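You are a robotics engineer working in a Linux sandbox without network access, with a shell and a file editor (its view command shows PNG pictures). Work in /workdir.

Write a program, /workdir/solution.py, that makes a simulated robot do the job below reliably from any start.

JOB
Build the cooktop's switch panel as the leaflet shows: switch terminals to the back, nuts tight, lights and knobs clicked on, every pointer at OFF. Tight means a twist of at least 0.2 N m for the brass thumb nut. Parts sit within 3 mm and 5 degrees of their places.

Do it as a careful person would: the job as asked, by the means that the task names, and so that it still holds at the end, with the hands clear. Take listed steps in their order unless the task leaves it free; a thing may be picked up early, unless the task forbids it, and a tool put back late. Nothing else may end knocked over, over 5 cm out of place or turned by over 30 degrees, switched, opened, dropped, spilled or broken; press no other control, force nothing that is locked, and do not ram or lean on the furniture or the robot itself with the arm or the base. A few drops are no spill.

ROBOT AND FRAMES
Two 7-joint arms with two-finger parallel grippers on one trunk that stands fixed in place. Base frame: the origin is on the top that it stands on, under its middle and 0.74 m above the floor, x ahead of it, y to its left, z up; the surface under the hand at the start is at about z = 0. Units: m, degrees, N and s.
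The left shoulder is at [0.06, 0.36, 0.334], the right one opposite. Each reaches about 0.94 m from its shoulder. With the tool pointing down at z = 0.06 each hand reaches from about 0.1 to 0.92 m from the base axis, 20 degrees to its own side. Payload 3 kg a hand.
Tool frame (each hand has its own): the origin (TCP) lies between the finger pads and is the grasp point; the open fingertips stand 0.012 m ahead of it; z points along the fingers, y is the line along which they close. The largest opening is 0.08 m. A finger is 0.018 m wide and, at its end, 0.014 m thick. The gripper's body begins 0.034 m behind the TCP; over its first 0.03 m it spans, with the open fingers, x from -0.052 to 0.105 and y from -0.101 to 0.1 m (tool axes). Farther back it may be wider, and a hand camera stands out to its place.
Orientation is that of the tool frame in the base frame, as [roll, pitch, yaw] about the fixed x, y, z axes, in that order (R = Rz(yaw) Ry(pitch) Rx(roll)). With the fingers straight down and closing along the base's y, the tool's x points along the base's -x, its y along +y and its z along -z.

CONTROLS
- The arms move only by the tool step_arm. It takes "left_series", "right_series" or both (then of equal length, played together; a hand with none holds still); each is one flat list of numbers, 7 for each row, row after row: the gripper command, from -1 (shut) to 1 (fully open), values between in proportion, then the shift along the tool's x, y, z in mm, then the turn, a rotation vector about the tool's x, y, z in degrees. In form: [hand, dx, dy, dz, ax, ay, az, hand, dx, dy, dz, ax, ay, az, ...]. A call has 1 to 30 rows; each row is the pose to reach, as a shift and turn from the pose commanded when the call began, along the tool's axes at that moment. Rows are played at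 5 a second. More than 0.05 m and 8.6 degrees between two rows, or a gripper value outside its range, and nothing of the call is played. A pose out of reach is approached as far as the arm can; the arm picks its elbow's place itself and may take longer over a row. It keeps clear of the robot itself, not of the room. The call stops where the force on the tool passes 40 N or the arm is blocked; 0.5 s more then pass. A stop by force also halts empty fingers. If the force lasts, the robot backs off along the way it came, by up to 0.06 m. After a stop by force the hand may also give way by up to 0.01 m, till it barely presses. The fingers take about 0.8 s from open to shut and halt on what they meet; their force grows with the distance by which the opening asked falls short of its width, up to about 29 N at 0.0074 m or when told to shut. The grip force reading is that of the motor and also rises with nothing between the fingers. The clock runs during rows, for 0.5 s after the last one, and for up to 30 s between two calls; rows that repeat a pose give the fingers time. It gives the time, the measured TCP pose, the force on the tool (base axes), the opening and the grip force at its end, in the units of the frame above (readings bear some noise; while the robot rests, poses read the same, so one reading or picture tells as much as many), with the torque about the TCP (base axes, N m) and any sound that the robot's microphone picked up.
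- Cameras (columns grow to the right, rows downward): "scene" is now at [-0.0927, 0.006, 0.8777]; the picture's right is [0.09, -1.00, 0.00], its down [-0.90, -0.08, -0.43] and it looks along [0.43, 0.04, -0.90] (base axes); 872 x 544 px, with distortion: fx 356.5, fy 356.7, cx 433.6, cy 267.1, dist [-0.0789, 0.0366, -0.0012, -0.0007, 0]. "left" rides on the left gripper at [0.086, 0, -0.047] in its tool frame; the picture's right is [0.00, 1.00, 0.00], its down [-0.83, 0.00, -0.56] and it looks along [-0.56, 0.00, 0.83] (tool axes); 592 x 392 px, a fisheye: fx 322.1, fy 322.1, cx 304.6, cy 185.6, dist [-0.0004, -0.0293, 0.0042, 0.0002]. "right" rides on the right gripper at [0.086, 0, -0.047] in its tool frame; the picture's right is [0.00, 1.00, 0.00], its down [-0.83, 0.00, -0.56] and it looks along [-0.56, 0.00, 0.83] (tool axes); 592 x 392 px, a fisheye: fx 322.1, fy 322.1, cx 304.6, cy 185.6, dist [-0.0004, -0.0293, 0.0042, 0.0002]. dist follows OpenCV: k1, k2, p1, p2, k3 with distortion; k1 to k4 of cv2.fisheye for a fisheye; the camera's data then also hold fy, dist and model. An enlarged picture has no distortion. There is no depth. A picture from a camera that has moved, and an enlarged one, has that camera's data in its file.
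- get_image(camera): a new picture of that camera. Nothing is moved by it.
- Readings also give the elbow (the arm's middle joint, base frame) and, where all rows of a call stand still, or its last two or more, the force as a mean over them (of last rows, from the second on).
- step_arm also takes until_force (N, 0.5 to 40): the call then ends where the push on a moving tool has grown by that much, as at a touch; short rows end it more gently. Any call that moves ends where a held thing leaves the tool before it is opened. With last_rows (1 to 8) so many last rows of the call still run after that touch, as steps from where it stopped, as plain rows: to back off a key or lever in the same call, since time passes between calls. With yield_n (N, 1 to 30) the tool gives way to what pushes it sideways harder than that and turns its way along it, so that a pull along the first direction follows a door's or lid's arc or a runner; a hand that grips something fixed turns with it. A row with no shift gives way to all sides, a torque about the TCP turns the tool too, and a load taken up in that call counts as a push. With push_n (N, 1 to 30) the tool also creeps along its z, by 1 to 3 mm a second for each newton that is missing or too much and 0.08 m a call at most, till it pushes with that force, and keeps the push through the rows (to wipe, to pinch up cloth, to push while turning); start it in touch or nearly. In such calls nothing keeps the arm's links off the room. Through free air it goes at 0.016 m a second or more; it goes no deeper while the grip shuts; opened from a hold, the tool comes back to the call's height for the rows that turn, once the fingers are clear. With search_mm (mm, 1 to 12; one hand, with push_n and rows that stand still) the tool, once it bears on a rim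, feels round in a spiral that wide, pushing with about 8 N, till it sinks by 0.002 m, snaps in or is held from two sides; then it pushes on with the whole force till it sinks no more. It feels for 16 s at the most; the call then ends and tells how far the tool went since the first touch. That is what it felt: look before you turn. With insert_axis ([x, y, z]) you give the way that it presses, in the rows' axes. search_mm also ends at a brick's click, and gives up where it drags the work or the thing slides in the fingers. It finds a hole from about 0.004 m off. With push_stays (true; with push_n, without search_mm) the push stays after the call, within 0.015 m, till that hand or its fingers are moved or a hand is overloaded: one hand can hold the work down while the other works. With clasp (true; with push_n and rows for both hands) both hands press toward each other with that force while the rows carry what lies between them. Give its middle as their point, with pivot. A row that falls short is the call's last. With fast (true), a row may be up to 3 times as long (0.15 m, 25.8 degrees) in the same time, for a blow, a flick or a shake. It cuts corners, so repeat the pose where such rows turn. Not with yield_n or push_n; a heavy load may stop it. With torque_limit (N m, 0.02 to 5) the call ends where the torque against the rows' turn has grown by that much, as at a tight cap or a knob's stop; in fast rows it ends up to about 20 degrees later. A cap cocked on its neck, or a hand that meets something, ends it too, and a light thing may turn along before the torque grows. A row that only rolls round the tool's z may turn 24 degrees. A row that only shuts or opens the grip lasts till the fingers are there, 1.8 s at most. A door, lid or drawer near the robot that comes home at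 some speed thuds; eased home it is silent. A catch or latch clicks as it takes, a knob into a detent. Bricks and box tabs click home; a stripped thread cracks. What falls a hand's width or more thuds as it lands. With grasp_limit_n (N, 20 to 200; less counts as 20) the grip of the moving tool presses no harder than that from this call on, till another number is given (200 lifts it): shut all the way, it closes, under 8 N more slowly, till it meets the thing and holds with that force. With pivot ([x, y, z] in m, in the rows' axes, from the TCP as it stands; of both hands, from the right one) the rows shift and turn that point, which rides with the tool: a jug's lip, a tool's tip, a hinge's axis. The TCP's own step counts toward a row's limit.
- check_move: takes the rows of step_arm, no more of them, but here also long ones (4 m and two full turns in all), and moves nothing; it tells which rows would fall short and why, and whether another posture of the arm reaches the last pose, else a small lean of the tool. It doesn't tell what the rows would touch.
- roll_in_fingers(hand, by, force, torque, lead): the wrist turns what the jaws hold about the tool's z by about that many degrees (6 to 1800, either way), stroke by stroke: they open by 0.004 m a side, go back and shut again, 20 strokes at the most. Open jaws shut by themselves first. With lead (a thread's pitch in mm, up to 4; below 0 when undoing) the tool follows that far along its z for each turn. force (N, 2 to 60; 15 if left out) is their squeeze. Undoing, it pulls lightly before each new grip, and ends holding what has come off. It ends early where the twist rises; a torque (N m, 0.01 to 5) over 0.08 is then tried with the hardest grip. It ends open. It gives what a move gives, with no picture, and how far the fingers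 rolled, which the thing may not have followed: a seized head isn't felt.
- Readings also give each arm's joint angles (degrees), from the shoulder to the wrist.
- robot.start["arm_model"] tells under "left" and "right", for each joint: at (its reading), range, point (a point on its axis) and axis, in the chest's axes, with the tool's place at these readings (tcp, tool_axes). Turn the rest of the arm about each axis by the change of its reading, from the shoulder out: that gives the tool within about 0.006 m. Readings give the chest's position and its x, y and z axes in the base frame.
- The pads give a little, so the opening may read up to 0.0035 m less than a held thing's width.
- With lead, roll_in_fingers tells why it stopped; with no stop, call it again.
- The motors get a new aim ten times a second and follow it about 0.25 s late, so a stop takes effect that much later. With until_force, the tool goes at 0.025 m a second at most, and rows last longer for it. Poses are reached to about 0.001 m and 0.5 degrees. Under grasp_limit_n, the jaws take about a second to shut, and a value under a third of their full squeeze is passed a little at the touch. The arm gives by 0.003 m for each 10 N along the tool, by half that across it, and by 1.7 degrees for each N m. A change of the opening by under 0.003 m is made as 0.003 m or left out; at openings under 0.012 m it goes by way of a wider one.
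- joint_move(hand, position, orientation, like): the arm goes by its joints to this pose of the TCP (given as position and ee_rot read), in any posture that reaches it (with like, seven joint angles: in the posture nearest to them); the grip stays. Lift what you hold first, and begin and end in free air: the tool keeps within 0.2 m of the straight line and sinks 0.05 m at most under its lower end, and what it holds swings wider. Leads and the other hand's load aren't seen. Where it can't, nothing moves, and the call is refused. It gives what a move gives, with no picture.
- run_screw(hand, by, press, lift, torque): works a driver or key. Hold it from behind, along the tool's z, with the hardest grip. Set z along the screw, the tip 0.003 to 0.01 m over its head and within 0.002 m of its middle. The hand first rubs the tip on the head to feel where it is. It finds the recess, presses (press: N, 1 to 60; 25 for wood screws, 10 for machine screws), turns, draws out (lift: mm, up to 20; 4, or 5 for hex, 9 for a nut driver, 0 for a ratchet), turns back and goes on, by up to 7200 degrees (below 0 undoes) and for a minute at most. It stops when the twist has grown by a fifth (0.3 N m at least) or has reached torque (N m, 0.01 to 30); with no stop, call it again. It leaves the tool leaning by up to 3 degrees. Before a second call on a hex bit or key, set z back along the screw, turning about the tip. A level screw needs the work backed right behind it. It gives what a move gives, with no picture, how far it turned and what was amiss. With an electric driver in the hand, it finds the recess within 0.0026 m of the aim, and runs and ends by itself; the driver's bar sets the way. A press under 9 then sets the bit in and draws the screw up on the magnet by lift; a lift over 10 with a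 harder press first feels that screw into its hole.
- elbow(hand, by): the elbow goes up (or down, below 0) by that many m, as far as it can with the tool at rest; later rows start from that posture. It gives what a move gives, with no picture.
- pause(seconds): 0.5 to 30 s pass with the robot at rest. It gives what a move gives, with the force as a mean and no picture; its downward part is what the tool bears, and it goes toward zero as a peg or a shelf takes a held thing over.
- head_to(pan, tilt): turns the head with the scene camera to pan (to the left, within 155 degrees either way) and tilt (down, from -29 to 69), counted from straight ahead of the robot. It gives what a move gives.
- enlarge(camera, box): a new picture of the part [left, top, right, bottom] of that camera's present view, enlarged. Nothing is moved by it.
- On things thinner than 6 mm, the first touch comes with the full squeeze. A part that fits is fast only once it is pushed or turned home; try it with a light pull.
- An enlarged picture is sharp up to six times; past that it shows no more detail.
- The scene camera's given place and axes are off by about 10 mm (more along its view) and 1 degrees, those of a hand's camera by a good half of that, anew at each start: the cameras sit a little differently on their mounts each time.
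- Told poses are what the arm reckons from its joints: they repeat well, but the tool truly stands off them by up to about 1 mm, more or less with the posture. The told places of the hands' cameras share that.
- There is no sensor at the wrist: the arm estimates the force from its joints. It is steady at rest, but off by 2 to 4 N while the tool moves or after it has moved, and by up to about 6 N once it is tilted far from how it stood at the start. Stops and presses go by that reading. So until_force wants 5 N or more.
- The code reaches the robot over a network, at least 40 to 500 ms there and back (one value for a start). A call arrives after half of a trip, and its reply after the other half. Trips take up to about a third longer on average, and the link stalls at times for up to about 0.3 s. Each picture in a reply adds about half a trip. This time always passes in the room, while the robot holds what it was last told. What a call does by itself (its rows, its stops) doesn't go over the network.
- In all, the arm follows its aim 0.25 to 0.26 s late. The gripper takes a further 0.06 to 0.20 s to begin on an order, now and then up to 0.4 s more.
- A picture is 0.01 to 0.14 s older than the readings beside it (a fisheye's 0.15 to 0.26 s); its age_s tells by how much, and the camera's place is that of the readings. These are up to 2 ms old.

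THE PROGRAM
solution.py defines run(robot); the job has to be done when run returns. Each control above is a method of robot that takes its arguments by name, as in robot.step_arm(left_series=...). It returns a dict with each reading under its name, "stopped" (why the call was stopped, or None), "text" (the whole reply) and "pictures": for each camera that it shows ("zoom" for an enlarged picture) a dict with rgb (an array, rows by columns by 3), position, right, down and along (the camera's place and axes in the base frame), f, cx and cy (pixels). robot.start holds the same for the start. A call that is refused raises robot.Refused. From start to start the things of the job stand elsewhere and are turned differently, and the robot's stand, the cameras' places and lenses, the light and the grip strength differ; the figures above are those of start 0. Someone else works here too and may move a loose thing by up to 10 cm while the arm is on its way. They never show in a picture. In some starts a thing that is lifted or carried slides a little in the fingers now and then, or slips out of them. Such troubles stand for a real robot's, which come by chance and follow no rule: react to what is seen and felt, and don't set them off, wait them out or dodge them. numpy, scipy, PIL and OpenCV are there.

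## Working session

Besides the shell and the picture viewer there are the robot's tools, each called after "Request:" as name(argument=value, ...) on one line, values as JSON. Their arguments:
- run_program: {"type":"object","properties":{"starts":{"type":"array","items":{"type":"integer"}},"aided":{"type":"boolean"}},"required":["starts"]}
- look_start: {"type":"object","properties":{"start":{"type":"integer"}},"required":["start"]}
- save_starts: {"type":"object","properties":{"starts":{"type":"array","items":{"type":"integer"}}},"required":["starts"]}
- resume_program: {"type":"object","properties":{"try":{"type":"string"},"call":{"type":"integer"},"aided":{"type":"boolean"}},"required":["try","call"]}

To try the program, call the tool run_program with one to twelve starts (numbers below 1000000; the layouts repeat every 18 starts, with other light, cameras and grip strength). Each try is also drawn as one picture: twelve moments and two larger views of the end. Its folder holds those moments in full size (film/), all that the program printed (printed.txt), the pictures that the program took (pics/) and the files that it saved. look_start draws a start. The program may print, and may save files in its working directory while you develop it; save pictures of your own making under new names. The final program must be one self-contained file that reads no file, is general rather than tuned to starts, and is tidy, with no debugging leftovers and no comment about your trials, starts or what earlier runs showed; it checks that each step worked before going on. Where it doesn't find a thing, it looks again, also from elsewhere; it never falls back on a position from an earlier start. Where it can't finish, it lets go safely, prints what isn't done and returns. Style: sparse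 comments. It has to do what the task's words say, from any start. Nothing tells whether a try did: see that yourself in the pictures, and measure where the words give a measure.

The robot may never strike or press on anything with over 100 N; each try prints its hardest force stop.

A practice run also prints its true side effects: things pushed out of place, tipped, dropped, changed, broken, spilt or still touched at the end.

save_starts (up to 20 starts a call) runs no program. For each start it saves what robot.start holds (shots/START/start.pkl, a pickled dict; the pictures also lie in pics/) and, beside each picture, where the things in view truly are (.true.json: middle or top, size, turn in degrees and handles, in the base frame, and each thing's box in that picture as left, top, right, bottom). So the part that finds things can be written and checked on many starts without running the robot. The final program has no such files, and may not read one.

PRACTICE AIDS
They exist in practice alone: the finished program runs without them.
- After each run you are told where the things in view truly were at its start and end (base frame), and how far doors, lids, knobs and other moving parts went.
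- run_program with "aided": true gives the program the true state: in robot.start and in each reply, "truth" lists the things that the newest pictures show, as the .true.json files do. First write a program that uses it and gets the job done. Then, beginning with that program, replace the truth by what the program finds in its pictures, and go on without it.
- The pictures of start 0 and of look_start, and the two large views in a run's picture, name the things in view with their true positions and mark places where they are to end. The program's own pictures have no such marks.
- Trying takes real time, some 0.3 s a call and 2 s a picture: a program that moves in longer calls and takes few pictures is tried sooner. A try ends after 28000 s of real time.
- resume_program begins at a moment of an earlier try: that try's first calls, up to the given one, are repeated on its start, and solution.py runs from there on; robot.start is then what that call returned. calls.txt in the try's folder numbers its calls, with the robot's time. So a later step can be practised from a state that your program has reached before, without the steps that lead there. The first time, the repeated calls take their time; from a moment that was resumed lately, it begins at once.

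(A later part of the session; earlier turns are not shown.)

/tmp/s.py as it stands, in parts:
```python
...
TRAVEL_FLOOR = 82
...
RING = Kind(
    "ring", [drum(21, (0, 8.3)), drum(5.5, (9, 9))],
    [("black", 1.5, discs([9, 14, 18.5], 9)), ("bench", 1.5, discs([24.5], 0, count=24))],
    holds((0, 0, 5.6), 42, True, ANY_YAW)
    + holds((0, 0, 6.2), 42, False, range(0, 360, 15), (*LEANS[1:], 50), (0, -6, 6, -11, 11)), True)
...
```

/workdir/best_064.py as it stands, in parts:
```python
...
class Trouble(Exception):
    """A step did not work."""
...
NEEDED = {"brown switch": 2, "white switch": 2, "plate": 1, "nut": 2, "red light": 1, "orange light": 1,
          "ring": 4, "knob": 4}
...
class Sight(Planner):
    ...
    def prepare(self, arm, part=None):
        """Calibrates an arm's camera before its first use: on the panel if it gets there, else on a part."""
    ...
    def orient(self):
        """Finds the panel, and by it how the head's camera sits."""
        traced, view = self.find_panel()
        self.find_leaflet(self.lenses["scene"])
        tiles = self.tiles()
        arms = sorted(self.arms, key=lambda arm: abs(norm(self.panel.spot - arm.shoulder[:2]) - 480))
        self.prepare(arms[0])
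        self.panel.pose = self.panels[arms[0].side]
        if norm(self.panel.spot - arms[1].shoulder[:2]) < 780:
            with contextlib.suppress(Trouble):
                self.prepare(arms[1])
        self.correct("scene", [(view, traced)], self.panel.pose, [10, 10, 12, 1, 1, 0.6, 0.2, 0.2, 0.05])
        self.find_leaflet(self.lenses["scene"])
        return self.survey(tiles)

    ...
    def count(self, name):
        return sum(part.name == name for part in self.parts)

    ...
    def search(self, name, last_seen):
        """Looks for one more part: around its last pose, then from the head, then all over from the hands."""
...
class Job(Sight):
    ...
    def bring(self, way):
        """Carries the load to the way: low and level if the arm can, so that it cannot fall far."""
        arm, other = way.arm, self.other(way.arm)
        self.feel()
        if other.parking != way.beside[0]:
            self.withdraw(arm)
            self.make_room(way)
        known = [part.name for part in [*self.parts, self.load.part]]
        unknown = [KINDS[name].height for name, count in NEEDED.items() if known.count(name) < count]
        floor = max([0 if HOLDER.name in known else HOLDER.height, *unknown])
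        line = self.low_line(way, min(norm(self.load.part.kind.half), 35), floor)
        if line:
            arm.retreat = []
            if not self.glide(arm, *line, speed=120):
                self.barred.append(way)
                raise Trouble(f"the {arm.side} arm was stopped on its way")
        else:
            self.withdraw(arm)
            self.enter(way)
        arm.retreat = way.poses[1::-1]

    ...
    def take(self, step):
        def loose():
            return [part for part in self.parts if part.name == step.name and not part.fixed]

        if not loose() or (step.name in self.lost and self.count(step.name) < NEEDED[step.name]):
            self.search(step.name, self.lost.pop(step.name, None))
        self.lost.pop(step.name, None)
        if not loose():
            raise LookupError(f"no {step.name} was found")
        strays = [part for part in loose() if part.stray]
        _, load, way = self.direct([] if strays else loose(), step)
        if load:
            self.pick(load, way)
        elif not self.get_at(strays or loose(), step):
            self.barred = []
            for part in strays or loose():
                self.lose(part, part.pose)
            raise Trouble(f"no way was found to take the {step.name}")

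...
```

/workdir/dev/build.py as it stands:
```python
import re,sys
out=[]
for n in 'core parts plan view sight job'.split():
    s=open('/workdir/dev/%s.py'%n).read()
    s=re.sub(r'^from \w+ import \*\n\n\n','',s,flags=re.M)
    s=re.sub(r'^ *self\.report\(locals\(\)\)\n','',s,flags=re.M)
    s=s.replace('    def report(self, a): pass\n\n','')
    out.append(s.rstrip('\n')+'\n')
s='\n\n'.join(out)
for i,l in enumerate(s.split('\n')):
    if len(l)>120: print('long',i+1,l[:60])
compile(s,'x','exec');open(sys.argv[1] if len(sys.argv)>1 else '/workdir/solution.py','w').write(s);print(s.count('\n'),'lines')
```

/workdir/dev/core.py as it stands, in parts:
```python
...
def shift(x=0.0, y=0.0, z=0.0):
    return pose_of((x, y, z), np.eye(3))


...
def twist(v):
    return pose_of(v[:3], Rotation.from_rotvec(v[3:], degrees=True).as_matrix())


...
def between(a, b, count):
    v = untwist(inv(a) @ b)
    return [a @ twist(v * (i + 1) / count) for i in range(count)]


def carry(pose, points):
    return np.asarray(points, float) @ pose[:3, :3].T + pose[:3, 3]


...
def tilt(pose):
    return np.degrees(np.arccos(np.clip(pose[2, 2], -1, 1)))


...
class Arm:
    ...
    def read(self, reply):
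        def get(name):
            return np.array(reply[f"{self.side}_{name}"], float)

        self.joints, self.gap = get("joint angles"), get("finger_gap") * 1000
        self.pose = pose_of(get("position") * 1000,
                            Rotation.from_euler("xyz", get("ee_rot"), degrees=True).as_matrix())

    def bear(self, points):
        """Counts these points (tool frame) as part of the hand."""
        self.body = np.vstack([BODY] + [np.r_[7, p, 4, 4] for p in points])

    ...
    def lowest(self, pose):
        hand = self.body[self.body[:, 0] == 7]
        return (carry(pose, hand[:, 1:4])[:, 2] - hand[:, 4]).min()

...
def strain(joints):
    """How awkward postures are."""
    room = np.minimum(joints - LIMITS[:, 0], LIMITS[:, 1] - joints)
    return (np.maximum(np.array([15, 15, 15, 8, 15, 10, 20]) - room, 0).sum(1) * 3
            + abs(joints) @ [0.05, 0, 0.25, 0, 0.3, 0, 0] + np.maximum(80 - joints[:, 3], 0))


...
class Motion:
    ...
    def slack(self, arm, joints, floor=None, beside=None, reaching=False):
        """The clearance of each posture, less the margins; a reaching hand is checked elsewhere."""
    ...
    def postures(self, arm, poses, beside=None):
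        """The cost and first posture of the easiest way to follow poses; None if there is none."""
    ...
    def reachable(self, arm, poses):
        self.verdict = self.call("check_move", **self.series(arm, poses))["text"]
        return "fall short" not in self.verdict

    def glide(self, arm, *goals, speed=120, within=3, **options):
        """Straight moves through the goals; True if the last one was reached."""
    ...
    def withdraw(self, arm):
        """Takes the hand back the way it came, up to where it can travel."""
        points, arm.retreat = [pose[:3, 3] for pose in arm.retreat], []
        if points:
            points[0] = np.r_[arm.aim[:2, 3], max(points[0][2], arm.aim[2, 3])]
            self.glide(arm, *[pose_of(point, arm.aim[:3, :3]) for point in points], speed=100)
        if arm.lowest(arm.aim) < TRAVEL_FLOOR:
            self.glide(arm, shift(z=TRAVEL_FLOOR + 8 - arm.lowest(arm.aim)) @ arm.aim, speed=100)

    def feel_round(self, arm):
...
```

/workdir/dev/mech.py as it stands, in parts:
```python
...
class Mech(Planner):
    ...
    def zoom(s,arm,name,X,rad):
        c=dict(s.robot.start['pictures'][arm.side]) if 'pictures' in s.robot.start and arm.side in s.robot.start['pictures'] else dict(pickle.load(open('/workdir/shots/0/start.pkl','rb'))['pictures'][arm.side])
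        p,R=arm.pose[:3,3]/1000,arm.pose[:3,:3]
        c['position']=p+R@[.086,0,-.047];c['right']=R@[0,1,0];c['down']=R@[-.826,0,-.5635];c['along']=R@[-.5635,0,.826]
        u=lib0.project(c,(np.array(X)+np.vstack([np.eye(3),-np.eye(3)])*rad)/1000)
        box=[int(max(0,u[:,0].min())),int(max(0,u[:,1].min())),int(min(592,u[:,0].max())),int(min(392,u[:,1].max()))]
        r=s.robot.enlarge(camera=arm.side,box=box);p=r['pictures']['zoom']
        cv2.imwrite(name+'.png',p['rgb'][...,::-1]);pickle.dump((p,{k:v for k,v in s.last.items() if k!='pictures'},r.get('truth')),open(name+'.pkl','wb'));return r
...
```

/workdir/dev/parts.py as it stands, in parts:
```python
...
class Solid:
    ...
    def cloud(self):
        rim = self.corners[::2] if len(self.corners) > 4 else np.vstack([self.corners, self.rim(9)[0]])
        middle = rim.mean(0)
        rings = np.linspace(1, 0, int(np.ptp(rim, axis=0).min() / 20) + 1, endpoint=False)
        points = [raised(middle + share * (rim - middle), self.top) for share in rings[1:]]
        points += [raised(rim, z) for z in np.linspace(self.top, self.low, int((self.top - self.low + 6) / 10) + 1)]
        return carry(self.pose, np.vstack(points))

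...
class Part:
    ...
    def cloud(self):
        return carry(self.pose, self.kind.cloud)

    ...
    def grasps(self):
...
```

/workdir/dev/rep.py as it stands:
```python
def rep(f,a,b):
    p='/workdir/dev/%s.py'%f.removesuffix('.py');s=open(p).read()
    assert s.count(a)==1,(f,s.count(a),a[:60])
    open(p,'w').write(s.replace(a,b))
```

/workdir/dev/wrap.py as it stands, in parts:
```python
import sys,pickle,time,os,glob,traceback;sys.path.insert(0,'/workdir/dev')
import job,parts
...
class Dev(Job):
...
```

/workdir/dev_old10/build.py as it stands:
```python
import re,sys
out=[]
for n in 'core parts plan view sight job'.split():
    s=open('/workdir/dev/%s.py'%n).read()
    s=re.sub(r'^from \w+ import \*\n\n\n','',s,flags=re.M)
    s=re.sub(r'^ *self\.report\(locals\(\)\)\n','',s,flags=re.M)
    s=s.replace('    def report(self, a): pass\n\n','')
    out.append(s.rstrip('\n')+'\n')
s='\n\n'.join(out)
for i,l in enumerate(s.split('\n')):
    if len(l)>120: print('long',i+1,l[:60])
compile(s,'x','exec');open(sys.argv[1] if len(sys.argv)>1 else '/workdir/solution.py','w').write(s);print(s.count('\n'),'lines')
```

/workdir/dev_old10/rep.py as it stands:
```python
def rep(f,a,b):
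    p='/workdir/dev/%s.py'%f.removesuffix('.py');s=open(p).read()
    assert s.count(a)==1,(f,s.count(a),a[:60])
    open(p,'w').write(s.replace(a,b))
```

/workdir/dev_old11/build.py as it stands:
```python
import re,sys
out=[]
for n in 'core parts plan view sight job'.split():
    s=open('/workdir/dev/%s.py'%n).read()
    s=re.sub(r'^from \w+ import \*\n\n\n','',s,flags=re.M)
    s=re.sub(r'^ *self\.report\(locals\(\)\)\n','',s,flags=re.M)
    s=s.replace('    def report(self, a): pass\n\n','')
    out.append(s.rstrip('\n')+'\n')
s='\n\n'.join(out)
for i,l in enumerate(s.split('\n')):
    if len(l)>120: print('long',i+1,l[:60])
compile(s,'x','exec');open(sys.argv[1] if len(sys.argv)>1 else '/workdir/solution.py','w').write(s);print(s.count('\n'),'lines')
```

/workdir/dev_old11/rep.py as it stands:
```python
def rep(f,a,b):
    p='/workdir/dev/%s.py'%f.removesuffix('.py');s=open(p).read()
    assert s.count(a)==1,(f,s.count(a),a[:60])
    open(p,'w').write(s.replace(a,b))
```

Request:
resume_program(try="064_start103", call=702, aided=true)

```text
start 103: the program ran to its end; ended at 1326 s after 8 calls; force stops 0; side effects: panel bezel is still touched; picture: runs/067_start103/film.png
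truly, at the start (base frame, m): brown burner switch middle [0.177, 0.105, 0.026], turned -18.0 degrees; white burner switch middle [0.291, 0.144, 0.026], turned 163.0 degrees; brown burner switch middle [0.401, 0.075, 0.026], turned -179.0 degrees; white burner switch middle [0.391, 0.151, 0.026], turned -75.0 degrees; dial plate middle [0.418, -0.14, 0.018], turned -93.0 degrees; dial ring middle [0.178, -0.376, 0.005], turned -135.0 degrees; dial ring middle [0.516, -0.183, 0.005], turned 85.0 degrees; dial ring middle [0.5, -0.462, 0.005], turned -162.0 degrees; dial ring middle [0.286, -0.421, 0.005], turned -85.0 degrees; brass thumb nut middle [0.145, -0.603, 0.008], turned 117.0 degrees; brass thumb nut middle [0.3, -0.529, 0.008], turned -134.0 degrees; red pilot light middle [0.517, 0.086, 0.006], turned 46.0 degrees; orange pilot light middle [0.523, 0.017, 0.007], turned 136.0 degrees; burner knob middle [0.534, -0.355, 0.012], turned -107.0 degrees; burner knob middle [0.395, -0.473, 0.012], turned -128.0 degrees; burner knob middle [0.425, -0.362, 0.012], turned 178.0 degrees
truly, at the end (base frame, m): brown burner switch middle [0.308, -0.066, 0.041], turned -90.0 degrees; white burner switch middle [0.308, -0.264, 0.041], turned -90.0 degrees; brown burner switch middle [0.307, -0.197, 0.041], turned -90.0 degrees; white burner switch middle [0.307, -0.132, 0.041], turned -90.0 degrees; dial plate middle [0.303, -0.165, 0.043], turned -90.0 degrees; dial ring middle [0.304, -0.132, 0.049], turned -5.0 degrees; dial ring middle [0.304, -0.066, 0.049], turned 115.0 degrees; dial ring middle [0.303, -0.199, 0.059], turned 138.0 degrees; dial ring middle [0.286, -0.421, 0.005], turned -85.0 degrees; brass thumb nut middle [0.303, -0.317, 0.052], turned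 103.0 degrees; brass thumb nut middle [0.303, -0.013, 0.052], turned -15.0 degrees; red pilot light middle [0.32, -0.099, 0.043], turned 9.0 degrees; orange pilot light middle [0.32, -0.231, 0.043], turned 53.0 degrees; burner knob middle [0.534, -0.355, 0.012], turned -107.0 degrees; burner knob middle [0.395, -0.473, 0.012], turned -128.0 degrees; burner knob middle [0.425, -0.362, 0.012], turned 178.0 degrees
start [0.3024, -0.198, 0.0658] [-179.8, 0.0, 119.9] [-0.2, -0.5, 1.6] [149.9, -2.7, -123.1, 173.2, -22.2, 6.0, 108.9] [0.146, -0.33, 0.648] stopped in row 2 (right hand): the arm was blocked (arm near the robot's body); the commanded pose is now the measured one
[-74.2, -11.9, -0.7, 107.8, -0.3, 72.3, 0.0]
right hand would fall short: row 1, 2, 3 (row 1: joint 4 at its end (1 is at the shoulder); short by 0.008 m and 0.0 degrees; another posture of the arm reaches the last pose)
right hand would fall short: row 1, 2 (row 1: the arm would meet the robot's body; short by 0.003 m and 0.0 degrees; another posture of the arm reaches the last pose)
up [0.3023, -0.1984, 0.0676] [-179.8, 0.1, 119.9] [-0.5, 0.2, 0.9] [145.2, -1.5, -115.9, 173.7, -14.0, 6.0, 103.3] [0.1391, -0.324, 0.6491] None
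elbow [0.3024, -0.1983, 0.0677] [-179.8, 0.1, 119.9] [-0.7, 0.2, 0.8] [145.2, -1.5, -115.9, 173.7, -14.1, 6.0, 103.3] [0.1391, -0.324, 0.6491] None
right hand would fall short: row 1, 2 (row 1: joint 4 at its end (1 is at the shoulder); short by 0.009 m and 0.0 degrees; another posture of the arm reaches the last pose)
elbow [0.3024, -0.1983, 0.0677] [-179.8, 0.1, 119.9] [-0.7, 0.3, 0.8] [145.2, -1.5, -115.9, 173.7, -14.1, 6.0, 103.3] [0.1391, -0.324, 0.6491] None
right hand would fall short: row 1, 2 (row 1: joint 4 at its end (1 is at the shoulder); short by 0.009 m and 0.0 degrees; another posture of the arm reaches the last pose)
up [0.3024, -0.1982, 0.0681] [-179.8, 0.1, 119.9] [-0.8, -0.2, 0.7] [144.0, -1.1, -113.7, 173.8, -11.0, 6.0, 101.3] [0.1359, -0.3221, 0.6491] None
```

```bash
cd /workdir; python - <<'E'
import sys;sys.path.insert(0,'/workdir/dev')
from rep import rep
rep('core','''        if arm.lowest(arm.aim) < TRAVEL_FLOOR:
            self.glide(arm, shift(z=TRAVEL_FLOOR + 8 - arm.lowest(arm.aim)) @ arm.aim, speed=100)
''','''        # Leaning the wrist away from the shoulder frees an elbow that is folded to its end.
        across = np.cross((0, 0, 1), arm.aim[:3, 3] - arm.shoulder)
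        for lean in (0, 6, 6, 6):
            if arm.lowest(arm.aim) < TRAVEL_FLOOR:
                pose = arm.aim @ twist(np.r_[0, 0, 0, lean * across @ arm.aim[:3, :3] / norm(across)])
                self.glide(arm, pose, shift(z=TRAVEL_FLOOR + 8 - arm.lowest(pose)) @ pose, speed=100)
''')
E
cat > solution.py <<'E'
import sys; sys.path.insert(0,'/workdir/dev')
from wrap import *
def run(robot):
    j=Dev(robot);a=j.arms[1];a.opening=0
    a.bear(carry(inv(RING.grasps[0].pose),RING.cloud[::5]))
    print(a.lowest(a.aim),j.slack(a,a.joints[None],reaching=True),strain(a.joints[None]))
    a.retreat=[shift(z=20)@a.aim,shift(z=60)@a.aim]
    j.withdraw(a)
    print(open('log.txt').read(),a.joints,tilt(a.pose))
E
```

```text
(no output)
```

Request:
resume_program(try="064_start103", call=702, aided=true)

```text
start 103: the program ran to its end; ended at 1324 s after 2 calls; force stops 0; side effects: panel bezel is still touched; picture: runs/068_start103/film.png
truly, at the start (base frame, m): brown burner switch middle [0.177, 0.105, 0.026], turned -18.0 degrees; white burner switch middle [0.291, 0.144, 0.026], turned 163.0 degrees; brown burner switch middle [0.401, 0.075, 0.026], turned -179.0 degrees; white burner switch middle [0.391, 0.151, 0.026], turned -75.0 degrees; dial plate middle [0.418, -0.14, 0.018], turned -93.0 degrees; dial ring middle [0.178, -0.376, 0.005], turned -135.0 degrees; dial ring middle [0.516, -0.183, 0.005], turned 85.0 degrees; dial ring middle [0.5, -0.462, 0.005], turned -162.0 degrees; dial ring middle [0.286, -0.421, 0.005], turned -85.0 degrees; brass thumb nut middle [0.145, -0.603, 0.008], turned 117.0 degrees; brass thumb nut middle [0.3, -0.529, 0.008], turned -134.0 degrees; red pilot light middle [0.517, 0.086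, 0.006], turned 46.0 degrees; orange pilot light middle [0.523, 0.017, 0.007], turned 136.0 degrees; burner knob middle [0.534, -0.355, 0.012], turned -107.0 degrees; burner knob middle [0.395, -0.473, 0.012], turned -128.0 degrees; burner knob middle [0.425, -0.362, 0.012], turned 178.0 degrees
truly, at the end (base frame, m): brown burner switch middle [0.308, -0.066, 0.041], turned -90.0 degrees; white burner switch middle [0.308, -0.264, 0.041], turned -90.0 degrees; brown burner switch middle [0.308, -0.199, 0.041], turned -90.0 degrees; white burner switch middle [0.307, -0.132, 0.041], turned -90.0 degrees; dial plate middle [0.303, -0.165, 0.043], turned -90.0 degrees; dial ring middle [0.304, -0.132, 0.049], turned -5.0 degrees; dial ring middle [0.304, -0.066, 0.049], turned 115.0 degrees; dial ring middle [0.303, -0.199, 0.099], turned 137.0 degrees; dial ring middle [0.286, -0.421, 0.005], turned -85.0 degrees; brass thumb nut middle [0.303, -0.013, 0.052], turned -15.0 degrees; red pilot light middle [0.32, -0.099, 0.043], turned 9.0 degrees; burner knob middle [0.395, -0.473, 0.012], turned -128.0 degrees; burner knob middle [0.425, -0.362, 0.012], turned 178.0 degrees; burner knob middle [0.579, -0.524, 0.012], turned 84.0 degrees; plate rest middle [0.418, -0.14, 0.008], turned -93.0 degrees; lamp holder middle [0.463, 0.115, 0.01], turned -90.0 degrees
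47.74799259613013 [7.83] [98.93]
[1 1322s] step_arm r  [ 302.3 -198.3   68.1] gap 40.2 F [-0.2 -0.5 -1.3] Tz -0.19  
[2 1324s] step_arm r  [ 302.5 -198.1  108.6] gap 40.2 F [ 0.1 -1.5  0.1] Tz -0.24  
 [ 163.3   20.4 -114.4  172.    48.3   25.1   61.9] 179.46148446206064
```

Request:
resume_program(try="064_start103", call=709, aided=true)

```text
start 103: the program ran to its end; ended at 1328 s after 1 calls; force stops 0; side effects: panel bezel is still touched; picture: runs/069_start103/film.png
truly, at the start (base frame, m): brown burner switch middle [0.177, 0.105, 0.026], turned -18.0 degrees; white burner switch middle [0.291, 0.144, 0.026], turned 163.0 degrees; brown burner switch middle [0.401, 0.075, 0.026], turned -179.0 degrees; white burner switch middle [0.391, 0.151, 0.026], turned -75.0 degrees; dial plate middle [0.418, -0.14, 0.018], turned -93.0 degrees; dial ring middle [0.178, -0.376, 0.005], turned -135.0 degrees; dial ring middle [0.516, -0.183, 0.005], turned 85.0 degrees; dial ring middle [0.5, -0.462, 0.005], turned -162.0 degrees; dial ring middle [0.286, -0.421, 0.005], turned -85.0 degrees; brass thumb nut middle [0.145, -0.603, 0.008], turned 117.0 degrees; brass thumb nut middle [0.3, -0.529, 0.008], turned -134.0 degrees; red pilot light middle [0.517, 0.086, 0.006], turned 46.0 degrees; orange pilot light middle [0.523, 0.017, 0.007], turned 136.0 degrees; burner knob middle [0.534, -0.355, 0.012], turned -107.0 degrees; burner knob middle [0.395, -0.473, 0.012], turned -128.0 degrees; burner knob middle [0.425, -0.362, 0.012], turned 178.0 degrees
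truly, at the end (base frame, m): brown burner switch middle [0.308, -0.066, 0.041], turned -90.0 degrees; white burner switch middle [0.308, -0.264, 0.041], turned -90.0 degrees; brown burner switch middle [0.307, -0.197, 0.041], turned -90.0 degrees; white burner switch middle [0.307, -0.132, 0.041], turned -90.0 degrees; dial plate middle [0.303, -0.165, 0.043], turned -90.0 degrees; dial ring middle [0.304, -0.132, 0.049], turned -5.0 degrees; dial ring middle [0.304, -0.066, 0.049], turned 115.0 degrees; dial ring middle [0.303, -0.199, 0.122], turned 138.0 degrees; dial ring middle [0.286, -0.421, 0.005], turned -85.0 degrees; brass thumb nut middle [0.303, -0.013, 0.052], turned -15.0 degrees; red pilot light middle [0.32, -0.099, 0.043], turned 9.0 degrees; orange pilot light middle [0.32, -0.231, 0.043], turned 53.0 degrees; burner knob middle [0.395, -0.473, 0.012], turned -128.0 degrees; burner knob middle [0.579, -0.524, 0.012], turned 84.0 degrees; plate rest middle [0.418, -0.14, 0.008], turned -93.0 degrees; lamp holder middle [0.463, 0.115, 0.01], turned -90.0 degrees
53.84799259613014 [15.35] [89.]
[1 1328s] step_arm r  [ 302.5 -197.8  132.2] gap 40.2 F [0.6 0.6 0.6] Tz -0.23  
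 [ 68.6 -23.4 -46.6 173.4 -36.8  28.7 117.9] 179.5876896344524
```

```bash
cd /workdir; cat > solution.py <<'E'
import sys; sys.path.insert(0,'/workdir/dev')
from wrap import *
def run(robot):
    j=Dev(robot);a=j.arms[1];a.opening=0
    print(a.pose[:3,3],a.joints,j.slack(a,a.joints[None],reaching=True),strain(a.joints[None]))
    p=a.aim
    print(j.reachable(a,[p,shift(z=-26)@p,p,shift(z=30)@p]),j.verdict[:300])
    print(j.reachable(a,between(p,shift(z=-27)@p,10)+[p,shift(z=30)@p]),j.verdict[:300])
    print(j.postures(a,[shift(z=30)@p,p,shift(z=-26)@p]))
E
```

```text
(no output)
```

Request:
resume_program(try="064_start103", call=696)

```text
start 103: the program ran to its end; ended at 1314 s after 2 calls; force stops 1, the hardest at 40 N; side effects: panel bezel is still touched; picture: runs/070_start103/film.png
truly, at the start (base frame, m): brown burner switch middle [0.177, 0.105, 0.026], turned -18.0 degrees; white burner switch middle [0.291, 0.144, 0.026], turned 163.0 degrees; brown burner switch middle [0.401, 0.075, 0.026], turned -179.0 degrees; white burner switch middle [0.391, 0.151, 0.026], turned -75.0 degrees; dial plate middle [0.418, -0.14, 0.018], turned -93.0 degrees; dial ring middle [0.178, -0.376, 0.005], turned -135.0 degrees; dial ring middle [0.516, -0.183, 0.005], turned 85.0 degrees; dial ring middle [0.5, -0.462, 0.005], turned -162.0 degrees; dial ring middle [0.286, -0.421, 0.005], turned -85.0 degrees; brass thumb nut middle [0.145, -0.603, 0.008], turned 117.0 degrees; brass thumb nut middle [0.3, -0.529, 0.008], turned -134.0 degrees; red pilot light middle [0.517, 0.086, 0.006], turned 46.0 degrees; orange pilot light middle [0.523, 0.017, 0.007], turned 136.0 degrees; burner knob middle [0.534, -0.355, 0.012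], turned -107.0 degrees; burner knob middle [0.395, -0.473, 0.012], turned -128.0 degrees; burner knob middle [0.425, -0.362, 0.012], turned 178.0 degrees
truly, at the end (base frame, m): brown burner switch middle [0.308, -0.066, 0.041], turned -90.0 degrees; white burner switch middle [0.308, -0.264, 0.041], turned -90.0 degrees; brown burner switch middle [0.307, -0.197, 0.041], turned -90.0 degrees; white burner switch middle [0.307, -0.132, 0.041], turned -90.0 degrees; dial plate middle [0.303, -0.165, 0.043], turned -90.0 degrees; dial ring middle [0.304, -0.132, 0.049], turned -5.0 degrees; dial ring middle [0.304, -0.066, 0.049], turned 115.0 degrees; dial ring middle [0.303, -0.199, 0.083], turned 138.0 degrees; dial ring middle [0.286, -0.421, 0.005], turned -85.0 degrees; brass thumb nut middle [0.303, -0.317, 0.052], turned 103.0 degrees; brass thumb nut middle [0.303, -0.013, 0.052], turned -15.0 degrees; red pilot light middle [0.32, -0.099, 0.043], turned 9.0 degrees; orange pilot light middle [0.32, -0.231, 0.043], turned 53.0 degrees; burner knob middle [0.534, -0.355, 0.012], turned -107.0 degrees; burner knob middle [0.395, -0.473, 0.012], turned -128.0 degrees; burner knob middle [0.425, -0.362, 0.012], turned 178.0 degrees
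[ 301.9 -197.8   93.4] [ 74.3  -9.7 -50.4 173.7 -30.9  14.8 114.4] [35.87] [94.88]
False right hand would fall short: row 2 (row 2: joint 4 at its end (1 is at the shoulder); short by 0.005 m and 0.0 degrees; another posture of the arm reaches the last pose)
False right hand would fall short: row 11, 12 (row 11: joint 4 at its end (1 is at the shoulder); short by 0.025 m and 0.0 degrees; another posture of the arm reaches the last pose)
(np.float64(62.99665218734417), array([-25.39, -43.33,  79.08, 169.56,  68.75,  46.37,  49.  ]))
```

```bash
cd /workdir; python - <<'E'
import sys;sys.path.insert(0,'/workdir/dev')
from rep import rep
rep('job','''                raise Trouble(f"the {arm.side} arm was stopped on its way")
        else:
            self.withdraw(arm)
''','''                raise Trouble(f"the {arm.side} arm was stopped on its way")
        if not (line and self.reachable(arm, way.poses[2:0:-1] + way.poses[:1])):
            self.withdraw(arm)
''')
rep('job','''        if not loose() or (step.name in self.lost and self.count(step.name) < NEEDED[step.name]):
            self.search(step.name, self.lost.pop(step.name, None))
        self.lost.pop(step.name, None)
        if not loose():
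''','''        last_seen = self.lost.pop(step.name, None)
        if not loose() or (last_seen is not None and self.count(step.name) < NEEDED[step.name]):
            self.search(step.name, last_seen)
        if not loose():
            self.search(step.name, last_seen)
        if not loose():
''')
rep('sight','''        self.prepare(arms[0])
        self.panel.pose = self.panels[arms[0].side]
        if norm(self.panel.spot - arms[1].shoulder[:2]) < 780:
            with contextlib.suppress(Trouble):
                self.prepare(arms[1])
''','''        for arm in arms + arms[:1]:
            if not self.panels or norm(self.panel.spot - arm.shoulder[:2]) < 780:
                with contextlib.suppress(Trouble):
                    self.prepare(arm)
                    self.panel.pose = next(iter(self.panels.values()))
        if not self.panels:
            raise Trouble("neither hand got a good look at the panel")
''')
E
python dev/build.py; cp solution.py best_071.py; diff best_064.py solution.py
```

```text
2141 lines
435,436c435,440
<         if arm.lowest(arm.aim) < TRAVEL_FLOOR:
<             self.glide(arm, shift(z=TRAVEL_FLOOR + 8 - arm.lowest(arm.aim)) @ arm.aim, speed=100)
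---
>         # Leaning the wrist away from the shoulder frees an elbow that is folded to its end.
>         across = np.cross((0, 0, 1), arm.aim[:3, 3] - arm.shoulder)
>         for lean in (0, 6, 6, 6):
>             if arm.lowest(arm.aim) < TRAVEL_FLOOR:
>                 pose = arm.aim @ twist(np.r_[0, 0, 0, lean * across @ arm.aim[:3, :3] / norm(across)])
>                 self.glide(arm, pose, shift(z=TRAVEL_FLOOR + 8 - arm.lowest(pose)) @ pose, speed=100)
1106a1111
> SIDES = [turn("x", angle) for angle in (0, 180, 90, -90)] + [turn("y", angle) for angle in (90, -90)]
1293,1297c1298,1304
<         self.prepare(arms[0])
<         self.panel.pose = self.panels[arms[0].side]
<         if norm(self.panel.spot - arms[1].shoulder[:2]) < 780:
<             with contextlib.suppress(Trouble):
<                 self.prepare(arms[1])
---
>         for arm in arms + arms[:1]:
>             if not self.panels or norm(self.panel.spot - arm.shoulder[:2]) < 780:
>                 with contextlib.suppress(Trouble):
>                     self.prepare(arm)
>                     self.panel.pose = next(iter(self.panels.values()))
>         if not self.panels:
>             raise Trouble("neither hand got a good look at the panel")
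1420,1423c1427,1434
<         seeds = [best_of(inside, np.r_[suspect, v], (8, 8, 8, 50, 50, 50), 150, 14, 0.8)
<                  for suspect in self.suspects(views, name, point, 80, np.arange(5, 76, 6.0))[:2]
<                  for v in Rotation.random(24, 0).as_rotvec(degrees=True)]
<         starts = [twist(seed) for seed, _ in sorted(seeds, key=lambda seed: -seed[1])[:14]]
---
>         def seeded(attitudes, play):
>             seeds = [best_of(inside, np.r_[suspect, v], (8, 8, 8, play, play, play), 150, 14, 0.8)
>                      for suspect in suspects for v in attitudes]
>             return [twist(seed) for seed, _ in sorted(seeds, key=lambda seed: -seed[1])]
> 
>         suspects = self.suspects(views, name, point, 80, np.arange(5, 76, 6.0))[:2]
>         starts = seeded(Rotation.random(24, 0).as_rotvec(degrees=True), 50)[:14]
>         squares = seeded([untwist(turn("z", yaw) @ side)[3:] for side in SIDES for yaw in ANY_YAW], 3)
1432c1443,1445
<         for _ in range(5):
---
>         core = shift(*kind.solids[0].vertices().mean(0) - kind.centre)
>         flips = [core @ flip @ inv(core) for flip in (SIDES[0], *SIDES[:2], turn("z", 90), turn("z", 180))]
>         for batch in range(8):
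1437c1450
<             if best[1] > SURE or not found:
---
>             if best[1] > SURE or not found or (batch > 2 and best[1] < 0.3):
1439d1451
<             flips = [np.eye(4)] * 2 + [turn(axis, angle) for axis, angle in (("z", 90), ("z", 180), ("x", 180))]
1441c1453
<                       for _, middle in found[:3] for flip in flips]
---
>                       for _, middle in found[:3] for flip in flips] + squares[:60][20 * batch:20 * batch + 20]
1878c1890
<         else:
---
>         if not (line and self.reachable(arm, way.poses[2:0:-1] + way.poses[:1])):
2050,2052c2062,2066
<         if not loose() or (step.name in self.lost and self.count(step.name) < NEEDED[step.name]):
<             self.search(step.name, self.lost.pop(step.name, None))
<         self.lost.pop(step.name, None)
---
>         last_seen = self.lost.pop(step.name, None)
>         if not loose() or (last_seen is not None and self.count(step.name) < NEEDED[step.name]):
>             self.search(step.name, last_seen)
>         if not loose():
>             self.search(step.name, last_seen)
```

Request:
run_program(starts=[108,109,110,111,112,113])

```text
start 108: the program ran to its end; ended at 1323 s after 818 calls; force stops 0; side effects: none; picture: runs/071_start108/film.png
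truly, at the start (base frame, m): brown burner switch middle [0.207, 0.241, 0.026], turned -116.0 degrees; white burner switch middle [0.246, 0.351, 0.026], turned 112.0 degrees; brown burner switch middle [0.382, 0.298, 0.026], turned -73.0 degrees; white burner switch middle [0.397, 0.392, 0.026], turned -135.0 degrees; dial plate middle [0.408, 0.057, 0.018], turned -92.0 degrees; dial ring middle [0.226, -0.22, 0.005], turned -76.0 degrees; dial ring middle [0.263, -0.414, 0.005], turned 158.0 degrees; dial ring middle [0.15, -0.053, 0.005], turned -158.0 degrees; dial ring middle [0.385, -0.439, 0.005], turned -59.0 degrees; brass thumb nut middle [0.24, -0.295, 0.008], turned 20.0 degrees; brass thumb nut middle [0.336, -0.224, 0.008], turned 157.0 degrees; red pilot light middle [0.509, 0.352, 0.007], turned -89.0 degrees; orange pilot light middle [0.504, 0.239, 0.006], turned 20.0 degrees; burner knob middle [0.448, -0.207, 0.012], turned -97.0 degrees; burner knob middle [0.391, -0.324, 0.012], turned -101.0 degrees; burner knob middle [0.486, -0.088, 0.012], turned 73.0 degrees
truly, at the end (base frame, m): brown burner switch middle [0.307, 0.001, 0.041], turned -90.0 degrees; white burner switch middle [0.308, -0.064, 0.041], turned -90.0 degrees; brown burner switch middle [0.308, 0.134, 0.041], turned -90.0 degrees; white burner switch middle [0.308, 0.068, 0.041], turned -90.0 degrees; dial plate middle [0.304, 0.035, 0.043], turned -90.0 degrees; dial ring middle [0.303, 0.068, 0.049], turned -106.0 degrees; dial ring middle [0.304, -0.064, 0.049], turned -142.0 degrees; dial ring middle [0.303, 0.134, 0.049], turned -39.0 degrees; dial ring middle [0.303, 0.002, 0.049], turned -29.0 degrees; brass thumb nut middle [0.303, -0.117, 0.052], turned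 25.0 degrees; brass thumb nut middle [0.303, 0.187, 0.052], turned -152.0 degrees; red pilot light middle [0.321, 0.101, 0.043], turned -25.0 degrees; orange pilot light middle [0.32, -0.031, 0.043], turned -9.0 degrees; burner knob middle [0.303, 0.067, 0.066], turned -90.0 degrees; burner knob middle [0.303, 0.001, 0.066], turned -91.0 degrees; burner knob middle [0.304, -0.064, 0.066], turned -90.0 degrees
Trying again: the red light lies otherwise than thought.
Trying again: the red light lies otherwise than thought.
Trying again: the orange light lies otherwise than thought.
The switch panel is built.

start 109: the program ran to its end; ended at 1444 s after 818 calls; force stops 0; side effects: none; picture: runs/071_start109/film.png
truly, at the start (base frame, m): brown burner switch middle [0.303, 0.395, 0.026], turned -88.0 degrees; brown burner switch middle [0.388, 0.382, 0.026], turned 160.0 degrees; white burner switch middle [0.32, 0.489, 0.026], turned 11.0 degrees; dial plate middle [0.407, 0.163, 0.018], turned -90.0 degrees; dial ring middle [0.51, 0.076, 0.005], turned 110.0 degrees; dial ring middle [0.183, -0.196, 0.005], turned 68.0 degrees; dial ring middle [0.403, -0.335, 0.005], turned -95.0 degrees; dial ring middle [0.171, 0.075, 0.005], turned 140.0 degrees; brass thumb nut middle [0.279, -0.306, 0.008], turned 173.0 degrees; brass thumb nut middle [0.282, -0.214, 0.008], turned -67.0 degrees; red pilot light middle [0.513, 0.463, 0.006], turned 5.0 degrees; orange pilot light middle [0.423, 0.484, 0.007], turned 169.0 degrees; burner knob middle [0.388, -0.103, 0.012], turned -143.0 degrees; burner knob middle [0.428, -0.193, 0.012], turned -68.0 degrees; burner knob middle [0.457, -0.106, 0.012], turned 143.0 degrees; burner knob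 middle [0.566, -0.174, 0.012], turned -160.0 degrees
truly, at the end (base frame, m): brown burner switch middle [0.308, 0.102, 0.041], turned -90.0 degrees; white burner switch middle [0.307, 0.036, 0.041], turned -90.0 degrees; brown burner switch middle [0.308, 0.234, 0.041], turned -90.0 degrees; white burner switch middle [0.307, 0.168, 0.041], turned -90.0 degrees; dial plate middle [0.303, 0.135, 0.043], turned -90.0 degrees; dial ring middle [0.303, 0.168, 0.049], turned 140.0 degrees; dial ring middle [0.303, 0.036, 0.049], turned 98.0 degrees; dial ring middle [0.303, 0.234, 0.049], turned 25.0 degrees; dial ring middle [0.303, 0.102, 0.049], turned 140.0 degrees; brass thumb nut middle [0.303, -0.017, 0.052], turned 124.0 degrees; brass thumb nut middle [0.303, 0.287, 0.052], turned 14.0 degrees; red pilot light middle [0.32, 0.201, 0.043], turned -42.0 degrees; orange pilot light middle [0.319, 0.069, 0.043], turned -46.0 degrees; burner knob middle [0.303, 0.168, 0.066], turned -90.0 degrees; burner knob middle [0.304, 0.102, 0.066], turned -90.0 degrees; burner knob middle [0.303, 0.036, 0.066], turned -90.0 degrees
Trying again: the brown switch lies otherwise than thought.
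Trying again: the white switch lies otherwise than thought.
Trying again: the left arm would fall short.
Trying again: the left arm would fall short.
Trying again: the left arm would fall short.
Trying again: the left arm would fall short.
Trying again: the left arm would fall short.
Trying again: the left arm would fall short.
Trying again: the left arm would fall short.
Trying again: the left arm would fall short.
Trying again: the way to the plate is not clear.
Trying again: the way to the plate is not clear.
Trying again: the way to the red light is not clear.
The switch panel is built.

start 110: the program ran to its end; ended at 1483 s after 983 calls; force stops 0; side effects: none; picture: runs/071_start110/film.png
truly, at the start (base frame, m): brown burner switch middle [0.146, -0.219, 0.026], turned 110.0 degrees; white burner switch middle [0.287, -0.16, 0.026], turned -132.0 degrees; brown burner switch middle [0.399, -0.228, 0.026], turned 77.0 degrees; white burner switch middle [0.369, -0.065, 0.026], turned -69.0 degrees; dial plate middle [0.454, -0.494, 0.018], turned -100.0 degrees; dial ring middle [0.196, -0.918, 0.005], turned -43.0 degrees; dial ring middle [0.19, -0.628, 0.005], turned -6.0 degrees; dial ring middle [0.269, -0.811, 0.005], turned -36.0 degrees; dial ring middle [0.308, -0.962, 0.005], turned -7.0 degrees; brass thumb nut middle [0.179, -0.842, 0.008], turned -134.0 degrees; brass thumb nut middle [0.276, -0.875, 0.008], turned -30.0 degrees; red pilot light middle [0.415, -0.135, 0.007], turned 127.0 degrees; orange pilot light middle [0.458, -0.285, 0.007], turned -120.0 degrees; burner knob middle [0.37, -0.72, 0.012], turned -67.0 degrees; burner knob middle [0.458, -0.815, 0.012], turned 39.0 degrees; burner knob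 middle [0.514, -0.734, 0.012], turned -161.0 degrees
truly, at the end (base frame, m): brown burner switch middle [0.308, -0.498, 0.041], turned -90.0 degrees; white burner switch middle [0.308, -0.564, 0.041], turned -90.0 degrees; brown burner switch middle [0.308, -0.366, 0.041], turned -90.0 degrees; white burner switch middle [0.308, -0.432, 0.041], turned -90.0 degrees; dial plate middle [0.304, -0.464, 0.043], turned -90.0 degrees; dial ring middle [0.304, -0.498, 0.049], turned -17.0 degrees; dial ring middle [0.303, -0.563, 0.049], turned 137.0 degrees; dial ring middle [0.303, -0.366, 0.049], turned 105.0 degrees; dial ring middle [0.304, -0.432, 0.049], turned 52.0 degrees; brass thumb nut middle [0.303, -0.313, 0.052], turned -164.0 degrees; brass thumb nut middle [0.303, -0.617, 0.052], turned -43.0 degrees; red pilot light middle [0.321, -0.398, 0.043], turned 5.0 degrees; orange pilot light middle [0.321, -0.53, 0.043], turned -99.0 degrees; burner knob middle [0.303, -0.498, 0.066], turned -90.0 degrees; burner knob middle [0.304, -0.432, 0.066], turned -90.0 degrees; burner knob middle [0.304, -0.564, 0.066], turned -90.0 degrees
Trying again: the orange light lies otherwise than thought.
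Trying again: the orange light lies otherwise than thought.
Trying again: a part slipped out of the fingers.
Trying again: a part slipped out of the fingers.
Trying again: a part slipped out of the fingers.
The switch panel is built.

start 111: the program ran to its end; ended at 1572 s after 839 calls; force stops 1, the hardest at 65 N; side effects: none; picture: runs/071_start111/film.png
truly, at the start (base frame, m): brown burner switch middle [0.255, 0.149, 0.026], turned 119.0 degrees; white burner switch middle [0.226, 0.25, 0.026], turned 89.0 degrees; brown burner switch middle [0.345, 0.128, 0.026], turned -90.0 degrees; white burner switch middle [0.314, 0.264, 0.026], turned -81.0 degrees; dial plate middle [0.423, -0.165, 0.018], turned -90.0 degrees; dial ring middle [0.184, -0.421, 0.005], turned 177.0 degrees; dial ring middle [0.178, -0.222, 0.005], turned -146.0 degrees; dial ring middle [0.513, -0.231, 0.005], turned 11.0 degrees; dial ring middle [0.367, -0.49, 0.005], turned -79.0 degrees; brass thumb nut middle [0.211, -0.594, 0.008], turned -153.0 degrees; brass thumb nut middle [0.381, -0.578, 0.008], turned -12.0 degrees; red pilot light middle [0.501, 0.114, 0.018], turned 66.0 degrees; orange pilot light middle [0.404, 0.036, 0.006], turned 33.0 degrees; burner knob middle [0.39, -0.425, 0.012], turned -87.0 degrees; burner knob middle [0.31, -0.553, 0.012], turned -97.0 degrees; burner knob middle [0.468, -0.384, 0.012], turned -15.0 degrees
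truly, at the end (base frame, m): brown burner switch middle [0.308, -0.198, 0.041], turned -90.0 degrees; white burner switch middle [0.308, -0.264, 0.041], turned -90.0 degrees; brown burner switch middle [0.308, -0.066, 0.041], turned -90.0 degrees; white burner switch middle [0.308, -0.132, 0.041], turned -90.0 degrees; dial plate middle [0.304, -0.166, 0.043], turned -90.0 degrees; dial ring middle [0.303, -0.065, 0.049], turned -64.0 degrees; dial ring middle [0.303, -0.198, 0.049], turned -146.0 degrees; dial ring middle [0.303, -0.132, 0.049], turned -45.0 degrees; dial ring middle [0.304, -0.264, 0.049], turned -46.0 degrees; brass thumb nut middle [0.303, -0.317, 0.052], turned 162.0 degrees; brass thumb nut middle [0.303, -0.013, 0.052], turned 138.0 degrees; red pilot light middle [0.321, -0.1, 0.043], turned 35.0 degrees; orange pilot light middle [0.321, -0.232, 0.043], turned 9.0 degrees; burner knob middle [0.303, -0.132, 0.066], turned -90.0 degrees; burner knob middle [0.304, -0.198, 0.066], turned -90.0 degrees; burner knob middle [0.304, -0.066, 0.066], turned -90.0 degrees
Trying again: the nut is not where it was.
Trying again: a part slipped out of the fingers.
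The switch panel is built.

start 112: the program ran to its end; ended at 1406 s after 845 calls; force stops 0; side effects: none; picture: runs/071_start112/film.png
truly, at the start (base frame, m): brown burner switch middle [0.307, 0.306, 0.026], turned -94.0 degrees; white burner switch middle [0.196, 0.403, 0.026], turned -14.0 degrees; brown burner switch middle [0.395, 0.283, 0.026], turned 74.0 degrees; white burner switch middle [0.331, 0.401, 0.026], turned -14.0 degrees; dial plate middle [0.454, 0.035, 0.018], turned -85.0 degrees; dial ring middle [0.386, -0.333, 0.005], turned -7.0 degrees; dial ring middle [0.203, -0.183, 0.005], turned -20.0 degrees; dial ring middle [0.181, -0.069, 0.005], turned -102.0 degrees; dial ring middle [0.235, -0.283, 0.005], turned 62.0 degrees; brass thumb nut middle [0.231, -0.361, 0.008], turned 102.0 degrees; brass thumb nut middle [0.338, -0.434, 0.008], turned 95.0 degrees; red pilot light middle [0.574, 0.335, 0.007], turned 115.0 degrees; orange pilot light middle [0.528, 0.302, 0.007], turned -50.0 degrees; burner knob middle [0.315, -0.257, 0.012], turned -101.0 degrees; burner knob middle [0.381, -0.248, 0.012], turned 166.0 degrees; burner knob middle [0.441, -0.257, 0.012], turned 97.0 degrees
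truly, at the end (base frame, m): brown burner switch middle [0.308, 0.003, 0.041], turned -90.0 degrees; white burner switch middle [0.307, -0.064, 0.041], turned -90.0 degrees; brown burner switch middle [0.307, 0.134, 0.041], turned -90.0 degrees; white burner switch middle [0.307, 0.068, 0.041], turned -90.0 degrees; dial plate middle [0.302, 0.034, 0.043], turned -90.0 degrees; dial ring middle [0.303, 0.002, 0.049], turned -8.0 degrees; dial ring middle [0.303, 0.068, 0.049], turned -50.0 degrees; dial ring middle [0.303, 0.134, 0.049], turned 17.0 degrees; dial ring middle [0.303, -0.064, 0.049], turned 93.0 degrees; brass thumb nut middle [0.303, 0.187, 0.052], turned -141.0 degrees; brass thumb nut middle [0.303, -0.117, 0.052], turned -164.0 degrees; red pilot light middle [0.319, 0.101, 0.043], turned -25.0 degrees; orange pilot light middle [0.32, -0.031, 0.043], turned 10.0 degrees; burner knob middle [0.303, 0.134, 0.066], turned -90.0 degrees; burner knob middle [0.303, 0.003, 0.066], turned -90.0 degrees; burner knob middle [0.303, 0.068, 0.066], turned -90.0 degrees
Trying again: the brown switch lies otherwise than thought.
Trying again: the fingers did not get hold of the nut.
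Trying again: the nut is not where it was.
Trying again: the orange light lies otherwise than thought.
Trying again: the ring is not where it was.
The switch panel is built.

start 113: the program ran to its end; ended at 3197 s after 1514 calls; force stops 0; side effects: none; picture: runs/071_start113/film.png
truly, at the start (base frame, m): brown burner switch middle [0.126, 0.205, 0.026], turned -101.0 degrees; white burner switch middle [0.243, 0.309, 0.026], turned -81.0 degrees; brown burner switch middle [0.31, 0.234, 0.026], turned -147.0 degrees; white burner switch middle [0.347, 0.357, 0.026], turned 31.0 degrees; dial plate middle [0.393, -0.013, 0.018], turned -86.0 degrees; dial ring middle [0.088, -0.038, 0.005], turned -76.0 degrees; dial ring middle [0.486, -0.376, 0.005], turned -114.0 degrees; dial ring middle [0.439, -0.45, 0.005], turned -150.0 degrees; dial ring middle [0.003, -0.225, 0.005], turned -137.0 degrees; brass thumb nut middle [0.272, -0.366, 0.008], turned 66.0 degrees; brass thumb nut middle [0.204, -0.483, 0.008], turned 74.0 degrees; red pilot light middle [0.462, 0.358, 0.006], turned -95.0 degrees; orange pilot light middle [0.409, 0.188, 0.007], turned -62.0 degrees; burner knob middle [0.356, -0.236, 0.012], turned 3.0 degrees; burner knob middle [0.374, -0.32, 0.012], turned -146.0 degrees; burner knob middle [0.517, -0.29, 0.012], turned -96.0 degrees
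truly, at the end (base frame, m): 
Trying again: the white switch is not where it was.
Trying again: a part slipped out of the fingers.
Trying again: the right arm was stopped on its way.
Trying again: a part slipped out of the fingers.
Trying again: the red light lies otherwise than thought.
Trying again: joint_move was refused: it found no way there; nothing moved.
Trying again: joint_move was refused: it found no way there; nothing moved.
Trying again: the right arm would fall short.
Trying again: the ring is not where it was.
Trying again: a part slipped out of the fingers.
Giving up: no ring was found.
Not done: the ring at -99 mm, the knob at +99 mm, the knob at +33 mm, the knob at -33 mm, the knob at -99 mm.
```

```bash
cd /workdir; python - <<'E'
import glob,os
c=[l.split() for l in open('/workdir/runs/071_start113/calls.txt') if 'enlarge' in l]
F=sorted(glob.glob('/workdir/runs/071_start113/pics/*zoom.png'),key=lambda f:int(os.path.basename(f).split('_')[0]))
print(len(c),len(F));print(' '.join('%s/%.0f/%s'%(a[0],float(a[1]),os.path.basename(f)[:-9]) for a,f in zip(c,F) if float(a[1])>1250))
E
```

```text
214 214
645/1266/702 653/1284/710 660/1294/718 667/1306/725 675/1320/733 679/1325/737 686/1334/744 693/1346/751 701/1364/760 738/1520/817 746/1549/825 762/1598/844 778/1640/861 818/1738/913 821/1745/916 824/1750/919 827/1761/922 832/1772/928 840/1789/936 843/1793/939 848/1823/944 857/1837/953 864/1846/960 870/1852/966 877/1863/974 882/1874/979 883/1874/980 884/1875/981 885/1875/982 886/1876/983 887/1876/984 891/1891/988 896/1902/993 900/1913/997 904/1923/1001 907/1928/1004 911/1936/1008 916/1945/1013 920/1953/1017 925/1962/1023 930/1971/1028 934/1980/1032 938/1993/1036 944/2010/1042 947/2015/1045 951/2022/1049 957/2032/1059 960/2063/1063 963/2066/1066 967/2074/1070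 972/2082/1075 978/2122/1081 981/2128/1084 984/2134/1087 987/2139/1090 990/2144/1093 993/2151/1096 996/2157/1099 1000/2165/1103 1003/2173/1107 1006/2178/1110 1009/2184/1113 1013/2192/1117 1021/2211/1125 1027/2227/1131 1032/2236/1136 1038/2251/1142 1043/2263/1147 1046/2267/1150 1051/2281/1155 1062/2301/1181 1072/2333/1191 1075/2340/1194 1082/2354/1201 1085/2362/1204 1088/2366/1207 1091/2373/1210 1094/2378/1213 1101/2393/1220 1107/2406/1226 1112/2419/1232 1115/2427/1235 1116/2427/1236 1117/2428/1237 1118/2428/1238 1119/2429/1239 1120/2429/1240 1124/2444/1244 1128/2454/1248 1132/2466/1252 1138/2485/1258 1146/2504/1269 1150/2514/1273 1154/2522/1277 1160/2532/1283 1166/2543/1290 1172/2553/1296 1176/2563/1300 1180/2574/1304 1186/2592/1310 1189/2596/1313 1193/2603/1317 1213/2656/1359 1216/2661/1362 1227/2697/1376 1244/2746/1395 1250/2782/1401 1253/2788/1404 1256/2793/1407 1259/2798/1410 1262/2803/1413 1265/2809/1416 1274/2826/1426 1278/2834/1430 1281/2840/1433 1285/2848/1437 1289/2854/1441 1294/2869/1446 1299/2878/1451 1303/2885/1455 1311/2904/1463 1314/2910/1466 1318/2919/1470 1332/2953/1500 1336/2961/1504 1339/2965/1507 1342/2973/1511 1345/2976/1514 1350/3017/1519 1361/3048/1533 1367/3066/1539 1370/3072/1542 1377/3090/1550 1382/3104/1555 1385/3108/1558 1393/3124/1566 1397/3132/1571 1404/3174/1578 1407/3179/1581 1411/3188/1585
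```

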